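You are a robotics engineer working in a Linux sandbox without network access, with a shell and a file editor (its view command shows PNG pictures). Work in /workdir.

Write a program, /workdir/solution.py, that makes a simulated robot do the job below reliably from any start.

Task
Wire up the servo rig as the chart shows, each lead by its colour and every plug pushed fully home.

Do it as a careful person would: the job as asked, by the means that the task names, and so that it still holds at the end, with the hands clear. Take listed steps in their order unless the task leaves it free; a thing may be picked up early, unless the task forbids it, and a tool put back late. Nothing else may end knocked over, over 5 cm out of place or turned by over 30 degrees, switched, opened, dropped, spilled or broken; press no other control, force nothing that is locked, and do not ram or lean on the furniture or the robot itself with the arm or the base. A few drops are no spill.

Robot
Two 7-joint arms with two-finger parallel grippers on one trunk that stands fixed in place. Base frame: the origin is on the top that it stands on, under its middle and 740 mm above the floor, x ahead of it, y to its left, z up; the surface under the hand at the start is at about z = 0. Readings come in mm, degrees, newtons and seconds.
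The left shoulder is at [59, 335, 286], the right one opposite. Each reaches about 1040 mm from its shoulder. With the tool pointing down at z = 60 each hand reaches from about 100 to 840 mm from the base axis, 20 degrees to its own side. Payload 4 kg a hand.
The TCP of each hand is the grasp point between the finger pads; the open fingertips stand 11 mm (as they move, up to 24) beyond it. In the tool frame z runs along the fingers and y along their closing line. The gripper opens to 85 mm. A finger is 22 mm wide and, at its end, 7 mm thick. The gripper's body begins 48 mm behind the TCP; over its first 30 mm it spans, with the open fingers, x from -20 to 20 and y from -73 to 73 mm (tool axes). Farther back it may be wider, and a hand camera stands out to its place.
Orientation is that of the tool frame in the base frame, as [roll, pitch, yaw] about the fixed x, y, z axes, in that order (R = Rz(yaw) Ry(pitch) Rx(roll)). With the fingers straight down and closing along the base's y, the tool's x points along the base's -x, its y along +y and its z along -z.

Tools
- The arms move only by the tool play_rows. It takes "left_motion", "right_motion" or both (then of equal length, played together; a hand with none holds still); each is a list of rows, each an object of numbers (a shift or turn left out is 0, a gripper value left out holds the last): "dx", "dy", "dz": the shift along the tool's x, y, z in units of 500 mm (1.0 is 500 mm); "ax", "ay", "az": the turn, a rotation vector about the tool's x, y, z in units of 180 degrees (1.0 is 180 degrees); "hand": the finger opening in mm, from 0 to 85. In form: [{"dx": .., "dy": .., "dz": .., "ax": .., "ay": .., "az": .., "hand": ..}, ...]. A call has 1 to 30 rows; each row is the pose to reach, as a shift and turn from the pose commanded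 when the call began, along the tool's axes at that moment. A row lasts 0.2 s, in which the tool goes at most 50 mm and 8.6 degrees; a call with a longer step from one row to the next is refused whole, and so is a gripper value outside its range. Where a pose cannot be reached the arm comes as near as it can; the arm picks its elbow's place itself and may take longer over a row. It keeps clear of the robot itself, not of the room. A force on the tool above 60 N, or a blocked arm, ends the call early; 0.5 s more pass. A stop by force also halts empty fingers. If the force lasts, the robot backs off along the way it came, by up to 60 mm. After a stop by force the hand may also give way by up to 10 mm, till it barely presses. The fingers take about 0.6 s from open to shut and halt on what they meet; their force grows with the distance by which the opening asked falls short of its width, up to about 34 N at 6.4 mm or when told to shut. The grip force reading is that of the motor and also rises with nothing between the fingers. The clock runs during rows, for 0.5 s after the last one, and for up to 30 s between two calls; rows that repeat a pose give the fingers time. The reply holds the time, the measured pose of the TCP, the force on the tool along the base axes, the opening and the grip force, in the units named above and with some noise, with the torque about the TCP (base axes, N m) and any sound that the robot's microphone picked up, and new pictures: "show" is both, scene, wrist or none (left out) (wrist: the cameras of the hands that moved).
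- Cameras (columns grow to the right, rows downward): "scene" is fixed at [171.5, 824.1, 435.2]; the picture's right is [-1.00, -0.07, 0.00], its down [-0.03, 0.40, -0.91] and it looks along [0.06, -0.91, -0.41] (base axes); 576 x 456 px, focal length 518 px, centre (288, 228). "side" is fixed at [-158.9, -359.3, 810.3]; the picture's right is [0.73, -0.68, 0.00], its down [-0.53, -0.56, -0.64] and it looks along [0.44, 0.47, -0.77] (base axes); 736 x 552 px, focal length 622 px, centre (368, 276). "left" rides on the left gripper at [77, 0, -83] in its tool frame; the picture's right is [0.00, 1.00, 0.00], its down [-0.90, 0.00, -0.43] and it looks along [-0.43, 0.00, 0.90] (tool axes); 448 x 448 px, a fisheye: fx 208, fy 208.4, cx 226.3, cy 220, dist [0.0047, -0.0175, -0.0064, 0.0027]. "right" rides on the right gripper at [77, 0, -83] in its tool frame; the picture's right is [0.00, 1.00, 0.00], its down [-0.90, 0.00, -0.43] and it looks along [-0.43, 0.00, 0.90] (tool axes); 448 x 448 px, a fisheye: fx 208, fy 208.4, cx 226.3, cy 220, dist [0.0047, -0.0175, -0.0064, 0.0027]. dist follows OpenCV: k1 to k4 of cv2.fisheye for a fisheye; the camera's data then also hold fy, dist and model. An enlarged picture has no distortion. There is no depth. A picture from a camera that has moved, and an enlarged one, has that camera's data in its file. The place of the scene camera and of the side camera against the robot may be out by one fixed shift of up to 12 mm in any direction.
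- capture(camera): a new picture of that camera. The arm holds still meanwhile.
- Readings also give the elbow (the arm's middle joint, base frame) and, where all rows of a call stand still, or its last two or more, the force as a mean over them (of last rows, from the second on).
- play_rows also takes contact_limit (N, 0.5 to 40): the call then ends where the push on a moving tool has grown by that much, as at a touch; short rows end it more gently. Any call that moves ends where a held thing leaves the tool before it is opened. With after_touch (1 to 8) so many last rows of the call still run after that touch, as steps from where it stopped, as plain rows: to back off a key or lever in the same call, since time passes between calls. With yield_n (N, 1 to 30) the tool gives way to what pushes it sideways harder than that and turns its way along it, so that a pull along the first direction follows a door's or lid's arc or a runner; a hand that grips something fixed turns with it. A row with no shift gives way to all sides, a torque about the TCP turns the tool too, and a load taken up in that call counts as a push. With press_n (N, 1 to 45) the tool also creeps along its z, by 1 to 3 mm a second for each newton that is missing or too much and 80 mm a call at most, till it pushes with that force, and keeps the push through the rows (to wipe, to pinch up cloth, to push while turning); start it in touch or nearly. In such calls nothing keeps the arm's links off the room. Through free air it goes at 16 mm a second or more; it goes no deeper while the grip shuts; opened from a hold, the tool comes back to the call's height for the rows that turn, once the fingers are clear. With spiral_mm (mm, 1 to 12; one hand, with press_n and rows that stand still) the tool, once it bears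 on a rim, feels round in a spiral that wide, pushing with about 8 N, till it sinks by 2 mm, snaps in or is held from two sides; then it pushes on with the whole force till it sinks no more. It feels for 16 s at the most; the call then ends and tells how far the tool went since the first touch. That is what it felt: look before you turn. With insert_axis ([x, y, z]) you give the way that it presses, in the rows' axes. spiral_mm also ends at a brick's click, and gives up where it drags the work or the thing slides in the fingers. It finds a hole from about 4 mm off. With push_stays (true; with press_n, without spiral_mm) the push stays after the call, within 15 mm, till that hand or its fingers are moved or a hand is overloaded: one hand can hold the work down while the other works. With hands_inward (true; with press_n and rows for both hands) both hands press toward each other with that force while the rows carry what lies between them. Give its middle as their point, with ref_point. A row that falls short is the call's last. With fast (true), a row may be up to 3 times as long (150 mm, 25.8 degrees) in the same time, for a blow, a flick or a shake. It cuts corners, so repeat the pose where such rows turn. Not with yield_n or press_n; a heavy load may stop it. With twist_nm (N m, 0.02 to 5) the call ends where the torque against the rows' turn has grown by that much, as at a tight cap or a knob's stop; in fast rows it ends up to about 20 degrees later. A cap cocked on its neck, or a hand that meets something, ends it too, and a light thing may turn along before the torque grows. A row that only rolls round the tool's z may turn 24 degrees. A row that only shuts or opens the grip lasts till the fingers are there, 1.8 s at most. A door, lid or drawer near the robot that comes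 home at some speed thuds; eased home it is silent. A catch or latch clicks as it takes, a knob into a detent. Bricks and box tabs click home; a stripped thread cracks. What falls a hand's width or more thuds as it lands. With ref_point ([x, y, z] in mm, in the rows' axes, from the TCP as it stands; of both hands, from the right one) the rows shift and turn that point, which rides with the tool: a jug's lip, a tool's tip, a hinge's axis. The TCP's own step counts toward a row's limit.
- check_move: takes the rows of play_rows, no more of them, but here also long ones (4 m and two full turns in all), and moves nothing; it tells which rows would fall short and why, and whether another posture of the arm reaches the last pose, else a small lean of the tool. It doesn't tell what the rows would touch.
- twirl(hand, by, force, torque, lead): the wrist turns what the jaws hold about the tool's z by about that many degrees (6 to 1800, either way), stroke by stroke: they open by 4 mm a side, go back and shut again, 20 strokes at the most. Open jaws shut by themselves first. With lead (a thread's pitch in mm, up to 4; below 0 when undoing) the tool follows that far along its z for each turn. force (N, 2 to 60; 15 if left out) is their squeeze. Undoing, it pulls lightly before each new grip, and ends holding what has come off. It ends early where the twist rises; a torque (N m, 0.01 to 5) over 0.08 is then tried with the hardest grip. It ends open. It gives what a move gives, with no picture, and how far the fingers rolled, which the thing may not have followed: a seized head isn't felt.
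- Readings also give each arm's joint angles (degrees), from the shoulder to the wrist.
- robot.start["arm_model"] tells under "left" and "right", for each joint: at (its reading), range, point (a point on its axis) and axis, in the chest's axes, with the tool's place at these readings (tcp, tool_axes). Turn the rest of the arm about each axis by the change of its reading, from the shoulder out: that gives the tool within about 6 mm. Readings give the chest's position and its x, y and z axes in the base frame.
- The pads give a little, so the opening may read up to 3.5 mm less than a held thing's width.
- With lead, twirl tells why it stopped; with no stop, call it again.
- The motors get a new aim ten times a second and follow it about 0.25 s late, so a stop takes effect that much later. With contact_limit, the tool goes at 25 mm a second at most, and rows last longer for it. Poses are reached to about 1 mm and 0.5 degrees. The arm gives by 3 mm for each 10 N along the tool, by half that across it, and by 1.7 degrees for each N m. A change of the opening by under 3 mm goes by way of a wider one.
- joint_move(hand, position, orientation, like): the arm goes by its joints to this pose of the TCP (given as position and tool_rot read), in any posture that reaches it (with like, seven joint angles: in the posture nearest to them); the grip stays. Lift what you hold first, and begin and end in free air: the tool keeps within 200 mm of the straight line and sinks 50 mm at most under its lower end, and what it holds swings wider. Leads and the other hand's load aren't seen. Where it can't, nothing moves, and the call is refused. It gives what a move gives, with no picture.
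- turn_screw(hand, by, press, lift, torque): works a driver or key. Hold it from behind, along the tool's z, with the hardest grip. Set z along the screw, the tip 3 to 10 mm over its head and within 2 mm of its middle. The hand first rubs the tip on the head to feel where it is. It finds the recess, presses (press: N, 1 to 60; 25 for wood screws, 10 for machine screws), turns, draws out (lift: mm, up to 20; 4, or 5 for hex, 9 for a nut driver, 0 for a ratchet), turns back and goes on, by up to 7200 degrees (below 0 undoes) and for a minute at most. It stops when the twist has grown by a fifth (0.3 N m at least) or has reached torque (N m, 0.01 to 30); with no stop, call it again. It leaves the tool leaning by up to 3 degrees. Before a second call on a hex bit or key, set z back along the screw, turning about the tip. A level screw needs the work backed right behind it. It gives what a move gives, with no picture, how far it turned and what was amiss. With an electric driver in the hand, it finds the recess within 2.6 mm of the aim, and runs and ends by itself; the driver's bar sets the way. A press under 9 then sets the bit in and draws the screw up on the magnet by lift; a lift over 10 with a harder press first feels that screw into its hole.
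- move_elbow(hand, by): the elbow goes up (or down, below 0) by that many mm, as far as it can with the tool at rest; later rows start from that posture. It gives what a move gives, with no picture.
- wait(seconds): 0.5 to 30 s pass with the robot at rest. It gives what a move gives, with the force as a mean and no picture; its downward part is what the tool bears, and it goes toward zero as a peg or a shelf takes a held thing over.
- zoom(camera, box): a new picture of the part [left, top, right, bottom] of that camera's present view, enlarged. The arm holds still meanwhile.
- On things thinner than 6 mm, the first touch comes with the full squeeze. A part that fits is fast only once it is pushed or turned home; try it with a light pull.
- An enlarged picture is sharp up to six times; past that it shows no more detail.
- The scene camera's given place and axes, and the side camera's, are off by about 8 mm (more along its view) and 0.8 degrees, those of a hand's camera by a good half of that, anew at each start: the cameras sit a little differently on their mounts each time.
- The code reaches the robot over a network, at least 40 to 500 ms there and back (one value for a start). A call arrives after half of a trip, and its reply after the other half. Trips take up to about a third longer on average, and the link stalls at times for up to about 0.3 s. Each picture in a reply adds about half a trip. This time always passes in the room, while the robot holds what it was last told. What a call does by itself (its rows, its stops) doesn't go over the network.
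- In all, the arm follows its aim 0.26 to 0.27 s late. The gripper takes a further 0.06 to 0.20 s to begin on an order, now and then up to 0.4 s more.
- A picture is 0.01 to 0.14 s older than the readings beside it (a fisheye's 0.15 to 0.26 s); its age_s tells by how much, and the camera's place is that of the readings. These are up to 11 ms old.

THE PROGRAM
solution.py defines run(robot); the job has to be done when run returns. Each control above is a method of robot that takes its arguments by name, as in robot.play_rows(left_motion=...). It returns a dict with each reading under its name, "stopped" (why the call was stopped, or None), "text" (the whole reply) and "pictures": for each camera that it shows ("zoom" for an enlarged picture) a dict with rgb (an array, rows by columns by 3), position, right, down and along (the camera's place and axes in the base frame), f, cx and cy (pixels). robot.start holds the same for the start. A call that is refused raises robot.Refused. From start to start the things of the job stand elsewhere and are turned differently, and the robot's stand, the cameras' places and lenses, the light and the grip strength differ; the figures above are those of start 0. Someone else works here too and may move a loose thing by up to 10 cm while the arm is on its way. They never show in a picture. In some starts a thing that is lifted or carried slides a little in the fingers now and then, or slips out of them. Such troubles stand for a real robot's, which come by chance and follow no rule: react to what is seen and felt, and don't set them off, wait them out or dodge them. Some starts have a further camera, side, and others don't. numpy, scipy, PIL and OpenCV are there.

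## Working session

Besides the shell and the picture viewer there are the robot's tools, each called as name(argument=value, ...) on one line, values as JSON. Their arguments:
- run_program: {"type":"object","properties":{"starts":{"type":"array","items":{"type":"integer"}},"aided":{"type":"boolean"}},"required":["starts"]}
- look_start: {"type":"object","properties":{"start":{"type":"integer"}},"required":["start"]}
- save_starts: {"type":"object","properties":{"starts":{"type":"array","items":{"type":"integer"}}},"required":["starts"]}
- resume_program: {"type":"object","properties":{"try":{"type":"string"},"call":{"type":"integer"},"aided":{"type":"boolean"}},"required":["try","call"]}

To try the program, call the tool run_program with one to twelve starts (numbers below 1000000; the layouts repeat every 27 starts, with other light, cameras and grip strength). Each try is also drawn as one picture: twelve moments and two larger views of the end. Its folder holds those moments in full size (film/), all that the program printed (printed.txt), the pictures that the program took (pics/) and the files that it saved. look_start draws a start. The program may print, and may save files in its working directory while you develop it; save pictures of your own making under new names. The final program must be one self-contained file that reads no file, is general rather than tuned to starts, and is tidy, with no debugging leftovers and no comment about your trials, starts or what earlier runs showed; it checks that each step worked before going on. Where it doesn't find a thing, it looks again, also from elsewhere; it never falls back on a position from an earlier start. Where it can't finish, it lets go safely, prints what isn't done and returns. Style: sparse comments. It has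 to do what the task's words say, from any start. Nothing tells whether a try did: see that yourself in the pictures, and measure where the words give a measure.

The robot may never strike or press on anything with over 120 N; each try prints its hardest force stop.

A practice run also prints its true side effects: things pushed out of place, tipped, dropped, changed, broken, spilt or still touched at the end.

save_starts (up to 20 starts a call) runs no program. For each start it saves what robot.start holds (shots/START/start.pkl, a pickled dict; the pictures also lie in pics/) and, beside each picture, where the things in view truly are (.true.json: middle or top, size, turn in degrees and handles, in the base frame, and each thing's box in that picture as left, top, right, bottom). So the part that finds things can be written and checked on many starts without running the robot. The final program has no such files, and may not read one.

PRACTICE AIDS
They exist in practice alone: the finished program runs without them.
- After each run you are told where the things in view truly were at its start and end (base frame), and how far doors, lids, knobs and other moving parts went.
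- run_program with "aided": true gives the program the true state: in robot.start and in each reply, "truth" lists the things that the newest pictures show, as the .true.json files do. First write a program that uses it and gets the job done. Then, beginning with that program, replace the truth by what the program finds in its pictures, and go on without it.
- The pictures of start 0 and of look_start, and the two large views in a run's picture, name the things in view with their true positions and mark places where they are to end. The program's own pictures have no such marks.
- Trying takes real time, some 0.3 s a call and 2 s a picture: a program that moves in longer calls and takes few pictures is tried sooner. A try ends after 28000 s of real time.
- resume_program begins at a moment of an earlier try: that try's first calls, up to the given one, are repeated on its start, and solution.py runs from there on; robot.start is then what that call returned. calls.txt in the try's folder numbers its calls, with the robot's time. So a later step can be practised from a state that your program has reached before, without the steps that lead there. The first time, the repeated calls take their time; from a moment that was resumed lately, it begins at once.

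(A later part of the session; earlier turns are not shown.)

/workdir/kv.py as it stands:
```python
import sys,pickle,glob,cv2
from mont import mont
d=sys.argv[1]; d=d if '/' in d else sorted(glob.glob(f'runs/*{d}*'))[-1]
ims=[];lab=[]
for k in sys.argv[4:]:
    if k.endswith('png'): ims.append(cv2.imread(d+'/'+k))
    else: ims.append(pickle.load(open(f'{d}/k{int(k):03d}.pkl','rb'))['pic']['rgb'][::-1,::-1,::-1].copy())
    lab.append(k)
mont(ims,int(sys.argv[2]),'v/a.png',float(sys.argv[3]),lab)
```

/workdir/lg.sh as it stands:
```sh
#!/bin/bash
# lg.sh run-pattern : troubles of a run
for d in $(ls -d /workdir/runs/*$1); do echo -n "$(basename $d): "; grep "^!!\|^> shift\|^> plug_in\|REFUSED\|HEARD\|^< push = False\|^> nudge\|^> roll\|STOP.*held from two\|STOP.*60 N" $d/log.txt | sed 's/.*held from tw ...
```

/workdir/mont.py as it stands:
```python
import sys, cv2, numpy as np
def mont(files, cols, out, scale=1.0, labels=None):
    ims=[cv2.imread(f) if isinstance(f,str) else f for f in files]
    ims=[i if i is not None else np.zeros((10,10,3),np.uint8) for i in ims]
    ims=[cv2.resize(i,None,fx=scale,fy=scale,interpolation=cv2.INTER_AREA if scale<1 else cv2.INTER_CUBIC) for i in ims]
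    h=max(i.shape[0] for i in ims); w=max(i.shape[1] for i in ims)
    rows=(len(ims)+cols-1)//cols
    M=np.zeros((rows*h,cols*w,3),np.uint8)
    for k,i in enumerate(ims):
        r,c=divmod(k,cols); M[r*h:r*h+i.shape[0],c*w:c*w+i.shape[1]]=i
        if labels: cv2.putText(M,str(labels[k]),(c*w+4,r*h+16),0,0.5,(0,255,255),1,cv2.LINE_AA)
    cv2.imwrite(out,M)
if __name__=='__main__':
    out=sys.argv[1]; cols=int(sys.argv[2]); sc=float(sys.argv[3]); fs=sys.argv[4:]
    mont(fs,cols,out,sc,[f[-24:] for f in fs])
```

```bash
cd /workdir; ./lg.sh '032_*' | grep -v 190818 | cut -c1-400; grep "TROUBLE\|^> shift\|^> plug_in\|^< upper" runs/032_start190818/log.txt | cut -c1-80 | sed 's/\[\[.*//; s/TROUBLE in//; s/> plug_in//; s/the [a-z]* plug//' | tr '\n' '|' | cut -c1-4000; ls runs/032_start190818/film
```

```text
032_start239326: 
032_start253873: 
032_start360678: 
032_start532672: +STICK spiral | 
032_start552805: 
032_start573340: +SERVO spiral |  < push = False |  !! plug_in the green plug did not go into SERVO | +SERVO spiral | 
032_start638597: 
032_start808269: +JOYSTICK spiral | +STICK spiral | +SERVO spiral | 
032_start810733: ~red  > nudge red [167.9 -16.8] 94.85 [-29.9  -2.5] |  !! nudge there was no room to grip the red plug | +DATA > roll_over blue |  !! roll_over the blue plug lay on its edge | +DATA !! grasp the fingers closed on 22 mm and not on the blue plug | 
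032_start844784: +JOYSTICK spiral | +STICK spiral | 
032_start884737: ~blue  > nudge blue [294.6 151.1] -75.66 [-29.1  -7.4] |  !! nudge there was no room to grip the blue plug | +SERVO spiral | 
< upper_first = [red green]|> shift red |> shift green |!!  nudge there was no room to grip |> shift green |< upper_first = [blue yellow]|> shift blue | blue COMPUTER|> shift yellow | yellow JOYSTICK| blue DATA| yellow STICK| green SERVO| green MOTOR| red POWER|!!  plug_in  did not go into POWER| red POWER|!!  plug_in  did not go into POWER| red POWER|!!  plug_in  did not go into POWER| red POWER|!!  plug_in  did not go into POWER| red POWER|!!  plug_in  did not go into POWER| red POWER|!!  plug_in  did not go into POWER| red POWER|!!  plug_in  did not go into POWER| red POWER|!!  plug_in  did not go into POWER| red DC|!!  plug_in  did not go into DC| red DC|!!  plug_in  did not go into DC| red DC|!!  plug_in  did not go into DC| red DC|!!  plug_in  did not go into DC| red DC|!!  plug_in  did not go into DC| red DC|!!  plug_in  did not go into DC| red DC|!!  plug_in  did not go into DC| red DC|!!  plug_in  did not go into DC| red POWER|!!  plug_in  did not go into POWER| red POWER|!!  plug_in  did not go into POWER| red POWER|!!  plug_in  did not go into POWER| red POWER|!!  plug_in  did not go into POWER| red POWER|!!  plug_in  did not go into POWER| red POWER|!!  plug_in  did not go into POWER| red POWER|!!  plug_in  did not go into POWER| red POWER|!!  plug_in  did not go into POWER| red DC|!!  plug_in  did not go into DC| red DC|!!  plug_in  did not go into DC| red DC|!!  plug_in  did not go into DC| red DC|!!  plug_in  did not go into DC| red DC|!!  plug_in  did not go into DC| red DC|!!  plug_in  did not go into DC| red DC|!!  plug_in  did not go into DC| red DC|!!  plug_in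  did not go into DC| red POWER| red DC|!!  plug_in  did not go into DC| red DC|!!  plug_in  did not go into DC| red DC|!!  plug_in  did not go into DC| red DC|
00_0s.png
01_70s.png
02_171s.png
03_277s.png
04_437s.png
05_826s.png
06_1029s.png
07_1423s.png
08_1756s.png
09_2160s.png
10_2945s.png
11_3107s.png
```

View /workdir/runs/032_start190818/film.png

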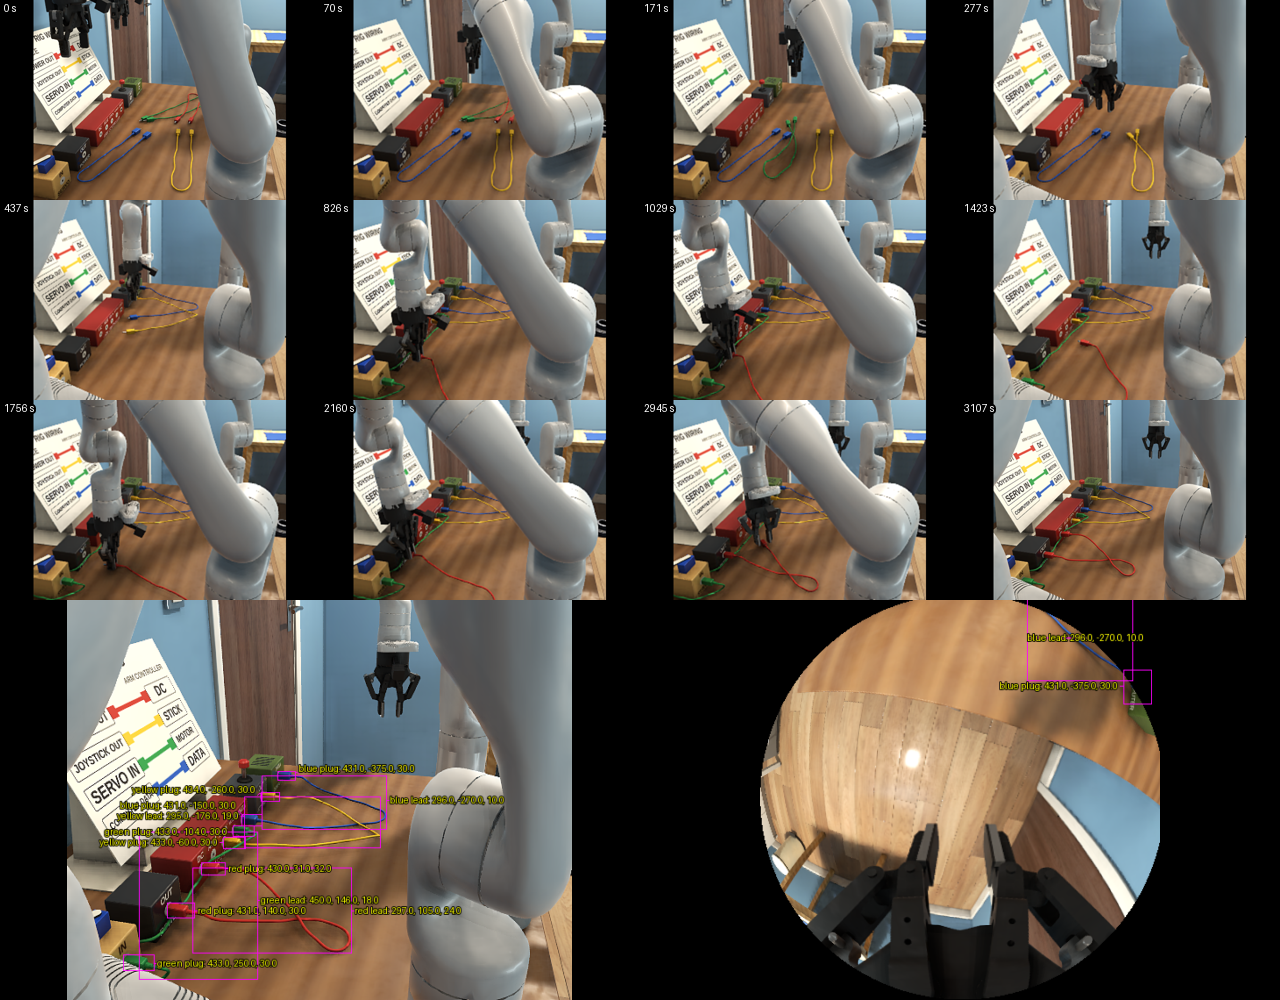

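```bash
cd /workdir && awk '/^> plug_in green SERVO/{c=1} /^> plug_in red POWER/{n++} n>=3{exit} c' runs/032_start190818/log.txt | grep "\[k\|^> plug_in\|^< find\|^< hover\|^> carry\|^< push" | cut -c1-100; ls runs/032_start190818/k*.pkl | tail -1
```

```text
> plug_in green SERVO
  #212 [k046] left capture   
  #213 [k047] left zoom [124, 103, 242, 221]  
  #214 [k048] left zoom [77, 162, 173, 258]  
< find = [P(241.4,873.2/60 0.98) P(346.1,945.2/96 0.95)]
  #216 [k049] left zoom [161, 134, 289, 262]  
< hover = [Plan P(241.5,874.0/60 1.00)]
> carry [387.2 250.   50.5]
< push = True
> plug_in green MOTOR
  #233 [k050] left capture   
  #234 [k051] left zoom [55, 65, 163, 173]  
< find = [P(357.7,792.4/98 0.98)]
  #236 [k052] left zoom [161, 132, 293, 264]  
< hover = [Plan P(357.2,793.7/99 1.00)]
> carry [ 387.2 -105.    48.2]
< push = True
> plug_in red POWER
  #252 [k053] left capture   
  #253 [k054] left zoom [284, 135, 386, 237]  
  #254 [k055] left zoom [271, 181, 361, 271]  
< find = [P(3.0,904.1/116 0.91) P(25.5,974.1/131 0.99)]
  #256 [k056] left zoom [163, 132, 293, 262]  
< hover = [Plan P(5.8,904.2/119 0.99)]
> carry [392.2 140.   49.5]
< push = False
> carry [360.19 140.01 45]
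> plug_in red POWER
  #278 [k057] left zoom [173, 149, 277, 253]  
  #280 [k058] left zoom [162, 150, 266, 254]  
  #282 [k059] left capture   
  #283 [k060] left zoom [121, 156, 233, 268]  
< find = [P(363.6,132.4/-11 0.98)]
  #285 [k061] left zoom [162, 133, 292, 263]  
< hover = [Plan P(363.5,132.6/-8 0.99)]
> carry [392.2 140.   47.4]
< push = False
> carry [360.19 140.01 45]
runs/032_start190818/k282.pkl
```

```bash
cd /workdir && ls && wc -l src/* && cat build.sh && python kv.py 032_start190818 3 1.0 46 50 53 57 58 59
```

```text
aided.py
ba.py
ba2.py
base.py
build.sh
chaos.py
col.py
core.py
core_old.py
dbg.py
dev.py
exp.py
exp2.py
exp3.py
exp4.py
exp5.py
fk.py
geo.py
kv.py
lay.py
lg.py
lg.sh
lg2.sh
mont.py
mot.py
ov.py
pick.py
pics
pv.py
runs
shots
solution.py
src
start0
survey.py
t.py
tc.py
te.py
th.py
tl.py
ts.py
tv.py
v
x.py
   69 src/a_head.py
  163 src/b_vis.py
   67 src/c_rig.py
  153 src/d_arm.py
  396 src/e_job.py
  848 total
#!/bin/bash
# build.sh [extra run file]; final: build.sh final
cd /workdir
if [ "$1" = final ]; then cat src/*.py > solution.py; else cat src/*.py dev.py $1 > solution.py; fi
python -m pyflakes solution.py 2>/dev/null | grep -v "imported but unused\|redefinition"; python -c "import ast;ast.parse(open('solution.py').read())"; wc -l solution.py
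```

```bash
cd /workdir && cat src/a_head.py src/e_job.py
```

```text
"""Wires up the servo rig with the two hands and their cameras.

The leads start on the wrong halves of the table. The two that belong on the left are lifted
clear and laid aside, the other two are wired up, and then the first two are fetched back.
"""
from collections import namedtuple
from contextlib import suppress

import cv2
import numpy as np
from scipy import ndimage
from scipy.optimize import least_squares, minimize
from scipy.spatial.transform import Rotation as Rot, Slerp

# The rig: sockets by their offset along the row from the controller's middle.
SOCKETS = {'SERVO': 310, 'POWER': 200, 'DC': 90, 'AUX': 45, 'STICK': 0, 'MOTOR': -45, 'DATA': -90,
           'JOYSTICK': -200, 'COMPUTER': -315}
SOCKET_Z, RING_RADIUS = 30.0, 10.0

# The chart, with each lead's arm, plug width, pin length, hanging length and range of hue.
Lead = namedtuple('Lead', 'device port arm width pin hang hue')
LEADS = {'red': Lead('POWER', 'DC', 'left', 14, 10, 520, (-40, 45)),
         'yellow': Lead('JOYSTICK', 'STICK', 'right', 14, 15, 520, (214, 300)),
         'green': Lead('SERVO', 'MOTOR', 'left', 14, 15, 640, (165, 214)),
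         'blue': Lead('COMPUTER', 'DATA', 'right', 18, 10, 520, (105, 150))}
WIRING = [(colour, socket) for colour in ('red', 'green', 'yellow', 'blue')
          for socket in (LEADS[colour].device, LEADS[colour].port)]
BODY, THICK = 26.0, 14.0

# The robot.
SIDE = {'left': 1, 'right': -1}
SHOULDER = np.array([60.0, 330.0, 286.0])
UPPER_ARM, FOREARM, HAND = 421.0, 314.0, 309.5
FINGERTIP, FINGER = 24.4, 7.0
ROW_KEYS = ('dx', 'dy', 'dz', 'ax', 'ay', 'az')


class Trouble(Exception):
    """A step did not go as intended."""


def wrap(yaw):
    return (yaw + 180) % 360 - 180


def heading(yaw):
    return np.array([np.cos(np.radians(yaw)), np.sin(np.radians(yaw))])


def direction(vector):
    return np.degrees(np.arctan2(vector[1], vector[0]))


def distance(a, b):
    return np.linalg.norm(np.subtract(a[:2], b[:2]))


def angle(a, b):
    return np.degrees((a.inv() * b).magnitude())


def clear_of(base, radius, point):
    """The point, moved outward if it is nearer to the base than the radius."""
    return base + heading(direction(point[:2] - base)) * max(radius, distance(point, base))


def tool(yaw):
    """The upright tool, turned to hold a plug that points along yaw."""
    return Rot.from_euler('yz', [180, yaw], degrees=True)


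Hold = namedtuple('Hold', 'nose drop square')


class Job:
    def __init__(self, robot):
        self.link = Link(robot)
        self.arms = {name: Arm(self.link, name) for name in SIDE}
        self.rig, self.arm, self.aside = None, None, np.zeros(4)
        self.wired, self.tried, self.expected = set(), set(), {}

    def use(self, name):
        """Only one arm is out at a time."""
        if self.arm not in (None, self.arms[name]):
            self.arm.stow()
        self.arm = self.arms[name]
        return self.arm

    def prepare(self):
        for self.arm in self.arms.values():
            x, y, z = self.arm.position
            self.arm.travel([min(x, 330), y, max(z, 260), 0], [300, self.arm.side * 330, 260, self.arm.side * 20])
            self.arm.stow()
        return True

    # Looking

    def calibrate(self):
        """Finds the rig, and how the hand cameras sit, from the socket rings seen by both."""
        self.use('right').travel(self.aside + [290, 0, 190, 0], hand=85, rest=1)
        guess, sightings = match_row(self.arm.look(), Rig(430, 0), 150), []
        for name in ('right', 'left'):
            arm = self.use(name)
            for back, across, height, yaw in [(100, 190, 130, 0), (100, 60, 110, 90), (90, -40, 110, -35), (110, 0, 190, 0)]:
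                post = [guess.front - back, guess.middle + arm.side * across, height, arm.side * yaw]
                arm.travel(self.aside + post, hand=85, rest=1)
                view = arm.look()
                sightings.append((name, view.pic, *sight_rings(view, match_row(view, guess, 18))))
        self.rig, mounts = fit_rig(sightings, guess)
        for name, mount in mounts.items():
            self.arms[name].mount, self.arms[name].overhang = mount, self.rig.front
        return True

    def posts(self, name, near):
        """Poses from which an arm overlooks the table, the one nearest to the point first."""
        side = SIDE[name]
        posts = [[self.rig.front - 110, self.rig.middle + side * y, 190, 0] for y in (-130, 60, 250)]
        if name == 'left':
            posts += [[270, 540, 210, 90], [200, 700, 230, 90], [180, 900, 200, 90]]
        return sorted(posts, key=lambda post: distance(post[:2] - 50 * heading(post[3]), near))

    def survey(self, post):
        self.arm.travel(self.aside + post, hand=50, rest=1)
        view = self.arm.look()
        return Plan(view, self.rig, view.eye, 340)

    def close_up(self, point, reach, height=THICK / 2):
        return Plan(self.arm.zoom(point, reach), self.rig, point, reach, height)

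    def loose(self, plan, colour, least, centre, reach):
        return [plug for plug in plan.plugs(colour, least) if distance(plug.at, centre) < reach
                and all(distance(plug.at, self.rig.socket(socket)) > 28 for socket in self.wired)]

    def find(self, colour):
        """The loose plugs of a lead, from the first post that shows any."""
        lead, doubtful = LEADS[colour], []
        missing = len({lead.device, lead.port} - self.wired)
        for name in sorted(SIDE, key=lead.arm.__ne__):
            for post in self.posts(name, self.expected[colour]):
                self.use(name)
                found, tiles = [], []
                for guess in self.loose(self.survey(post), colour, 0.45, post, 380)[:5]:
                    if len(found) < missing and all(distance(guess.at, tile) > 45 for tile in tiles):
                        tiles.append(guess.at)
                        for plug in self.loose(self.close_up(guess.at, 85), colour, 0.5, guess.at, 55):
                            if all(distance(plug.at, other.at) > 12 for other in found):
                                (found if plug.score > 0.72 else doubtful).append(plug)
                if found:
                    return found
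        if not doubtful:
            raise Trouble(f'no loose {colour} plug is to be seen')
        return [max(doubtful, key=lambda plug: plug.score)]

    def upper_first(self, pair):
        """Two leads in the order in which they can be lifted off each other."""
        arm = self.use(LEADS[pair[0]].arm)
        plan = self.survey([self.rig.front - 110, self.rig.middle - arm.side * 150, 190, 0])
        near = [cv2.dilate(plan.mask(colour), plan.disc(5)) > 0 for colour in pair]
        spots, votes = plan.grid[near[0] & near[1]], 0
        for _ in range(3):
            if len(spots):
                spot = min(spots, key=lambda point: distance(point, plan.eye))
                tile = self.close_up(spot, 70)
                votes += tile.pieces(*pair) - tile.pieces(*pair[::-1])
                spots = spots[np.linalg.norm(spots - spot, axis=1) > 55]
        return pair[::-1] if votes > 0 else pair

    # Handling plugs

    def take(self, colour, rank):
        """Picks up the loose plug of a lead that ranks first."""
        plug = min(self.find(colour), key=rank)
        self.expected[colour] = plug.at
        own = self.arms[LEADS[colour].arm]
        if distance(plug.at, own.base) > 780:
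            self.use(next(name for name in SIDE if name != own.name))
            self.grasp(colour, plug)
            self.lay(colour, [self.rig.front - 120, self.rig.middle])
            raise Trouble(f'the {colour} plug had to be handed over')
        self.use(own.name)
        return self.grasp(colour, plug)

    def hover(self, colour, plug):
        """Looks at a plug from straight behind it until it lies where it is thought to."""
        for _ in range(3):
            self.arm.travel([*plug.at, 120, plug.yaw], hand=LEADS[colour].width + 14, rest=1)
            plan, last = self.close_up(plug.at, 70), plug
            plug = max(self.loose(plan, colour, 0.5, last.at, 40), default=None,
                       key=lambda seen: seen.score - distance(seen.at, last.at) / 60)
            if plug is None:
                break
            if distance(plug.at, last.at) < 10 and abs(wrap(plug.yaw - last.yaw)) < 15:
                return plan, plug
        raise Trouble(f'the {colour} plug is not where it was')

    def grasp(self, colour, plug):
        arm, width, (front, middle) = self.arm, LEADS[colour].width, self.rig
        plan, plug = self.hover(colour, plug)
        ahead, left = heading(plug.yaw), heading(plug.yaw + 90)
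        if abs(plug.at[1] - middle) < 420 and plug.at[0] + np.abs(ahead) @ [14, width / 2 + 42] > front:
            self.nudge(colour, [min(plug.at[0] + 28, front - 14), plug.at[1]], 0, [-60, 0])
        for back in (4, 10, 17):
            room = plan.room(colour, plug, back)
            away = 30 * left * (1 if room[0] > room[1] else -1)
            if room.min() >= FINGER + 2:
                break
        else:
            self.nudge(colour, plug.at, plug.yaw, away)
        gaps = (room - FINGER) / 2
        at = plug.at - back * ahead + left * (gaps[0] - gaps[1]) / 2
        arm.travel([*at, 55, plug.yaw], hand=width + gaps.sum(), rest=1)
        turn = arm.posture(np.r_[at, FINGERTIP, plug.yaw])
        nose_down = Rot.from_rotvec(np.r_[10 * left, 0], degrees=True) * turn
        if arm.feel(np.r_[at + 3.5 * ahead, 32], nose_down, 5, 6):
            arm.travel([*at, 60, plug.yaw])
            self.nudge(colour, plug.at, plug.yaw, away)
        # Lightly held, the plug has its nose lifted and slides up the pads until it lies flat on the table.
        arm.grip(width - 2)
        arm.feel(np.r_[at, 18.5], turn, 0.8, 25, rest=1)
        opening = arm.grip(0)
        if not 11 < opening < width + 2:
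            raise Trouble(f'the fingers closed on {opening:.0f} mm and not on the {colour} plug')
        arm.holding = True
        drop = arm.position[2] - THICK / 2
        arm.travel([*at, 50, plug.yaw])
        if opening < width - 2:
            self.roll_over(colour)
        return Hold(BODY / 2 + back, drop, back < 15 and drop < 23 and angle(turn, tool(plug.yaw)) < 1.7)

    def nudge(self, colour, at, yaw, shift):
        """Slides a plug out of a tight spot with the closed fingertips."""
        arm = self.arm
        arm.travel([*at, 120, yaw], hand=0, rest=2)
        arm.travel([*at, 70, yaw])
        if arm.feel(np.r_[at, 20], arm.turn, 2, 3):
            way = arm.position + np.outer(np.clip(np.arange(-5, 15) / 14, 0, 1), [*shift, 0])
            arm.follow(way, Rot.concatenate([arm.turn] * len(way)), press_n=5)
        arm.travel([*arm.position[:2], 120, yaw])
        self.expected[colour] = arm.position[:2]
        raise Trouble(f'there was no room to grip the {colour} plug')

    def roll_over(self, colour):
        """Lays down a flat plug that was on its edge, first bending its cable so that it stays on its face."""
        arm = self.arm
        spot = np.array([self.rig.front - 120, self.rig.middle - 150, 50])
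        top = spot + [-80, 0, 250]
        arm.travel([*top, 0], step=25)
        bends = np.interp(np.arange(30), [-1, 8, 20, 29], [0, 60, 60, 0])
        arm.follow(np.tile(top, (30, 1)), Rot.from_euler('y', bends[:, None], degrees=True) * tool(0))
        arm.travel([*spot, 0], step=20)
        rolls = np.linspace(-4, -45, 11)
        arm.follow(np.linspace(spot, spot - [0, 0, 16], 11), Rot.from_euler('x', rolls[:, None], degrees=True) * tool(0))
        arm.grip(34)
        arm.travel([*spot[:2], 130, 0])
        self.expected[colour] = spot
        raise Trouble(f'the {colour} plug lay on its edge')

    def carry(self, goal):
        """Carries a plug above the other leads, well in front of the arm's base."""
        arm = self.arm
        start = arm.position[:2]
        marks = [np.r_[min(goal[0], self.rig.front - 70), goal[1], 110, 0]]
        if start[1] > 520 > goal[1]:
            marks.insert(0, np.r_[self.rig.front - 70, 520, 170, 60])
        height = np.clip(distance(start, goal) / 2, 80, 170)
        arm.travel(np.r_[start + 0.3 * (marks[0][:2] - start), height, arm.yaw], *marks, np.r_[goal, 0], step=25)

    def put_down(self, colour):
        arm = self.arm
        at = arm.position[:2]
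        arm.feel(np.r_[at, FINGERTIP], arm.turn, 4, 5)
        arm.grip(LEADS[colour].width + 14)
        self.expected[colour] = at
        arm.travel([*at, 120, arm.yaw])

    def lay(self, colour, spot):
        self.carry([*spot, 45])
        self.put_down(colour)

    # Moving whole leads

    def lane(self, colour):
        """A U-shaped track on the free end of the table."""
        bearing = {'red': 95, 'green': 72}[colour]
        leg, yaw = (LEADS[colour].hang - 130) / 2, bearing + 25
        shape = np.array([[0, -90], [-leg, -90], [-leg - 32, -77], [-leg - 45, -45], [-leg - 32, -13], [-leg, 0], [0, 0]])
        return np.c_[placed(shape, SHOULDER[:2] + 570 * heading(bearing), yaw), yaw + np.array([180, 180, 135, 90, 45, 0, 0])]

    def bay(self, colour):
        """A U-shaped track in front of the rig that runs from the lead's port to its device."""
        front, middle = self.rig
        first, last = middle + {'blue': -120, 'yellow': -10}[colour], middle + SOCKETS[LEADS[colour].device]
        track = np.array([[front - 125, first, -180], [front - 200, first, -170], [front - 225, first - 35, -90],
                          [front - 170, last + 10, -30], [front - 70, last, 0]])
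        track[:, :2] = [clear_of(self.arms['right'].base, 245, pose) for pose in track]
        return track

    def shift(self, colour, track):
        """Lifts a lead clear by one plug and lays it down again along the track."""
        self.take(colour, lambda plug: plug.at[0])
        arm, hang, front = self.arm, LEADS[colour].hang, self.rig.front
        high, yaw = hang + 100, arm.yaw
        peel, above = (np.minimum(arm.position[:2] - back * heading(yaw), [front - 70, np.inf]) for back in (130, 30))
        for other in self.arms.values():
            peel, above = (clear_of(other.base, 210, point) for point in (peel, above))
        arm.travel([*peel, 280, yaw], [*above, high - 170, yaw], gentle=True)
        arm.travel([*above, high, yaw], gentle=True, step=15)
        if above[1] < 550 < track[0, 1]:
            arm.travel([front - 110, max(150, above[1]), high, 110], [front - 110, 550, high, 180], gentle=True)
        for height in (high, hang - 10):
            arm.travel(np.insert(track[0], 2, height), gentle=True)
        run = np.r_[0, np.cumsum(np.linalg.norm(np.diff(track[:, :2], axis=0), axis=1))]
        arm.travel(*np.insert(track, 2, np.interp(run, [0, run[-1]], [hang - 10, 45]), axis=1), step=25)
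        self.put_down(colour)
        if track[0, 1] > 550:
            arm.stow()

    # Plugging in

    def snapped(self, mark):
        sounds = self.link.heard[mark:]
        return sounds.rfind('snap') > sounds.rfind('pop')

    def push(self, goal):
        """Pushes the held plug home, feeling for the hole if need be; tells whether it snapped in."""
        arm, mark = self.arm, len(self.link.heard)
        arm.feel(goal + [14, 0, 0], tool(0), 2, 20)
        if not self.snapped(mark):
            arm.play([{}] * 5, press_n=20, spiral_mm=4, insert_axis=[-1, 0, 0])
            arm.feel(np.r_[goal[0] + 14, arm.position[1:]], arm.turn, 2, 20)
        return self.snapped(mark)

    def let_go(self, colour):
        arm = self.arm
        arm.grip(LEADS[colour].width + 14)
        x, y, z = arm.position
        arm.travel([x - 3, y, z + 40, 0], [self.rig.front - 70, y, 140, 0])

    def withdraw(self, colour, hole):
        self.arm.feel(self.arm.position - [LEADS[colour].pin + 15, 0, 0], self.arm.turn, 3, 35)
        self.lay(colour, hole[:2] - [85, 0])

    def plug_in(self, colour, socket):
        if socket in self.wired or socket in self.tried and self.inspect(colour, socket):
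            return
        lead, hole = LEADS[colour], self.rig.socket(socket)
        hold = self.take(colour, lambda plug: distance(plug.at, hole))
        if not hold.square:
            self.lay(colour, hole[:2] - [85, 0])
            raise Trouble(f'the {colour} plug needed a better grip')
        goal = hole + [-hold.nose, 0, hold.drop]
        self.carry(goal - [lead.pin + 26, 0, 0])
        for gap in (15, 5):
            self.arm.travel([*(goal - [lead.pin + gap, 0, 0]), 0], step=2.5)
        self.tried.add(socket)
        if not self.push(goal):
            self.withdraw(colour, hole)
            raise Trouble(f'the {colour} plug did not go into {socket}')
        self.wired.add(socket)
        self.let_go(colour)

    def standout(self, colour, hole):
        """How far a plug stands out of a socket, seen from a second place if the first shows none."""
        for shift in (0, 15):
            self.arm.travel([hole[0] - 30, hole[1] + shift, 140, 0], hand=LEADS[colour].width + 14, rest=3)
            gap = self.close_up(hole - [20, 0, 0], 60, SOCKET_Z).standout(colour, hole)
            if gap < np.inf:
                break
        return gap

    def seize(self, colour, hole, gap):
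        """Grips a plug that sits in a socket; tells whether there was one."""
        arm, at = self.arm, hole + [-BODY / 2 - 4 - gap, 0, FINGERTIP - THICK / 2]
        arm.travel([*at[:2], 85, 0], rest=1)
        arm.holding = not arm.feel(at, tool(0), 4, 6) and arm.grip(0) > 11
        if not arm.holding:
            self.let_go(colour)
        return arm.holding

    def inspect(self, colour, socket):
        """Looks whether a plug is home. One that stands out is pushed in or, failing that, taken out again."""
        arm, hole = self.use(LEADS[colour].arm), self.rig.socket(socket)
        gap = self.standout(colour, hole)
        self.wired.discard(socket)
        if 0.8 < gap < np.inf and self.seize(colour, hole, gap):
            arm.feel(arm.position + [gap + 14, 0, 0], tool(0), 2, 20)
            self.let_go(colour)
            gap = self.standout(colour, hole)
        if gap < 2:
            self.wired.add(socket)
        elif gap < np.inf and self.seize(colour, hole, gap):
            self.withdraw(colour, hole)
        return socket in self.wired

    # The whole job

    def recover(self, stow):
        """Gets the hand empty and clear after a step has gone wrong."""
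        arm = self.arm
        with suppress(Trouble):
            if arm.holding:
                spot = np.minimum(arm.position[:2], [self.rig.front - 70, np.inf])
                for other in self.arms.values():
                    spot = clear_of(other.base, 245, spot)
                arm.travel([*spot, max(arm.position[2], 60), arm.yaw], [*spot, 60, arm.yaw], step=25)
                arm.feel(np.r_[spot, FINGERTIP], arm.turn, 4, 5)
        with suppress(Trouble):
            arm.grip(np.clip(arm.read('opening'), 30, 85))
            arm.travel([*arm.position[:2], max(arm.position[2], 130), arm.yaw])
        if stow:
            with suppress(Trouble):
                arm.stow()

    def attempt(self, step, *arguments, tries=8):
        """Repeats a step until it works, each time looking from a slightly different place."""
        for k in range(tries):
            self.aside = np.r_[25 * min(k, 1) * heading(137 * k), 0, 0]
            try:
                return step(*arguments)
            except Trouble as trouble:
                self.recover(stow=k % 3 == 1)
                if k == tries - 1:
                    print(f'Gave up a step: {trouble}.')

    def wire(self):
        for colour, lead in LEADS.items():
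            self.expected[colour] = [250, self.rig.middle - 100 * SIDE[lead.arm]]
        left, right = ('green', 'red'), ('blue', 'yellow')
        for colour in self.attempt(self.upper_first, left) or left:
            self.attempt(self.shift, colour, self.lane(colour))
        for colour in self.attempt(self.upper_first, right) or right:
            self.attempt(self.shift, colour, self.bay(colour))
            self.attempt(self.plug_in, colour, LEADS[colour].device)
        for colour in right:
            self.expected[colour] = [self.rig.front - 100, self.rig.middle - 90]
            self.attempt(self.plug_in, colour, LEADS[colour].port)
        for colour in left:
            for socket in (LEADS[colour].device, LEADS[colour].port):
                self.attempt(self.plug_in, colour, socket)

    def open_sockets(self):
        return [(colour, socket) for colour, socket in WIRING if not self.attempt(self.inspect, colour, socket, tries=3)]

    def work(self):
        """Does the job and returns the connections that are still missing."""
        if not (self.attempt(self.prepare, tries=3) and self.attempt(self.calibrate, tries=4)):
            return WIRING
        self.wire()
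        missing = self.open_sockets()
        for _ in range(2):
            if missing:
                for colour, socket in missing:
                    self.attempt(self.plug_in, colour, socket)
                missing = self.open_sockets()
        return missing


def run(robot):
    job = Job(robot)
    missing = job.work()
    job.attempt(job.arm.stow, tries=2)
    for colour, socket in missing:
        print(f'Not done: the {colour} plug is not home in {socket}.')
    if not missing:
        print('All eight plugs are home.')
```

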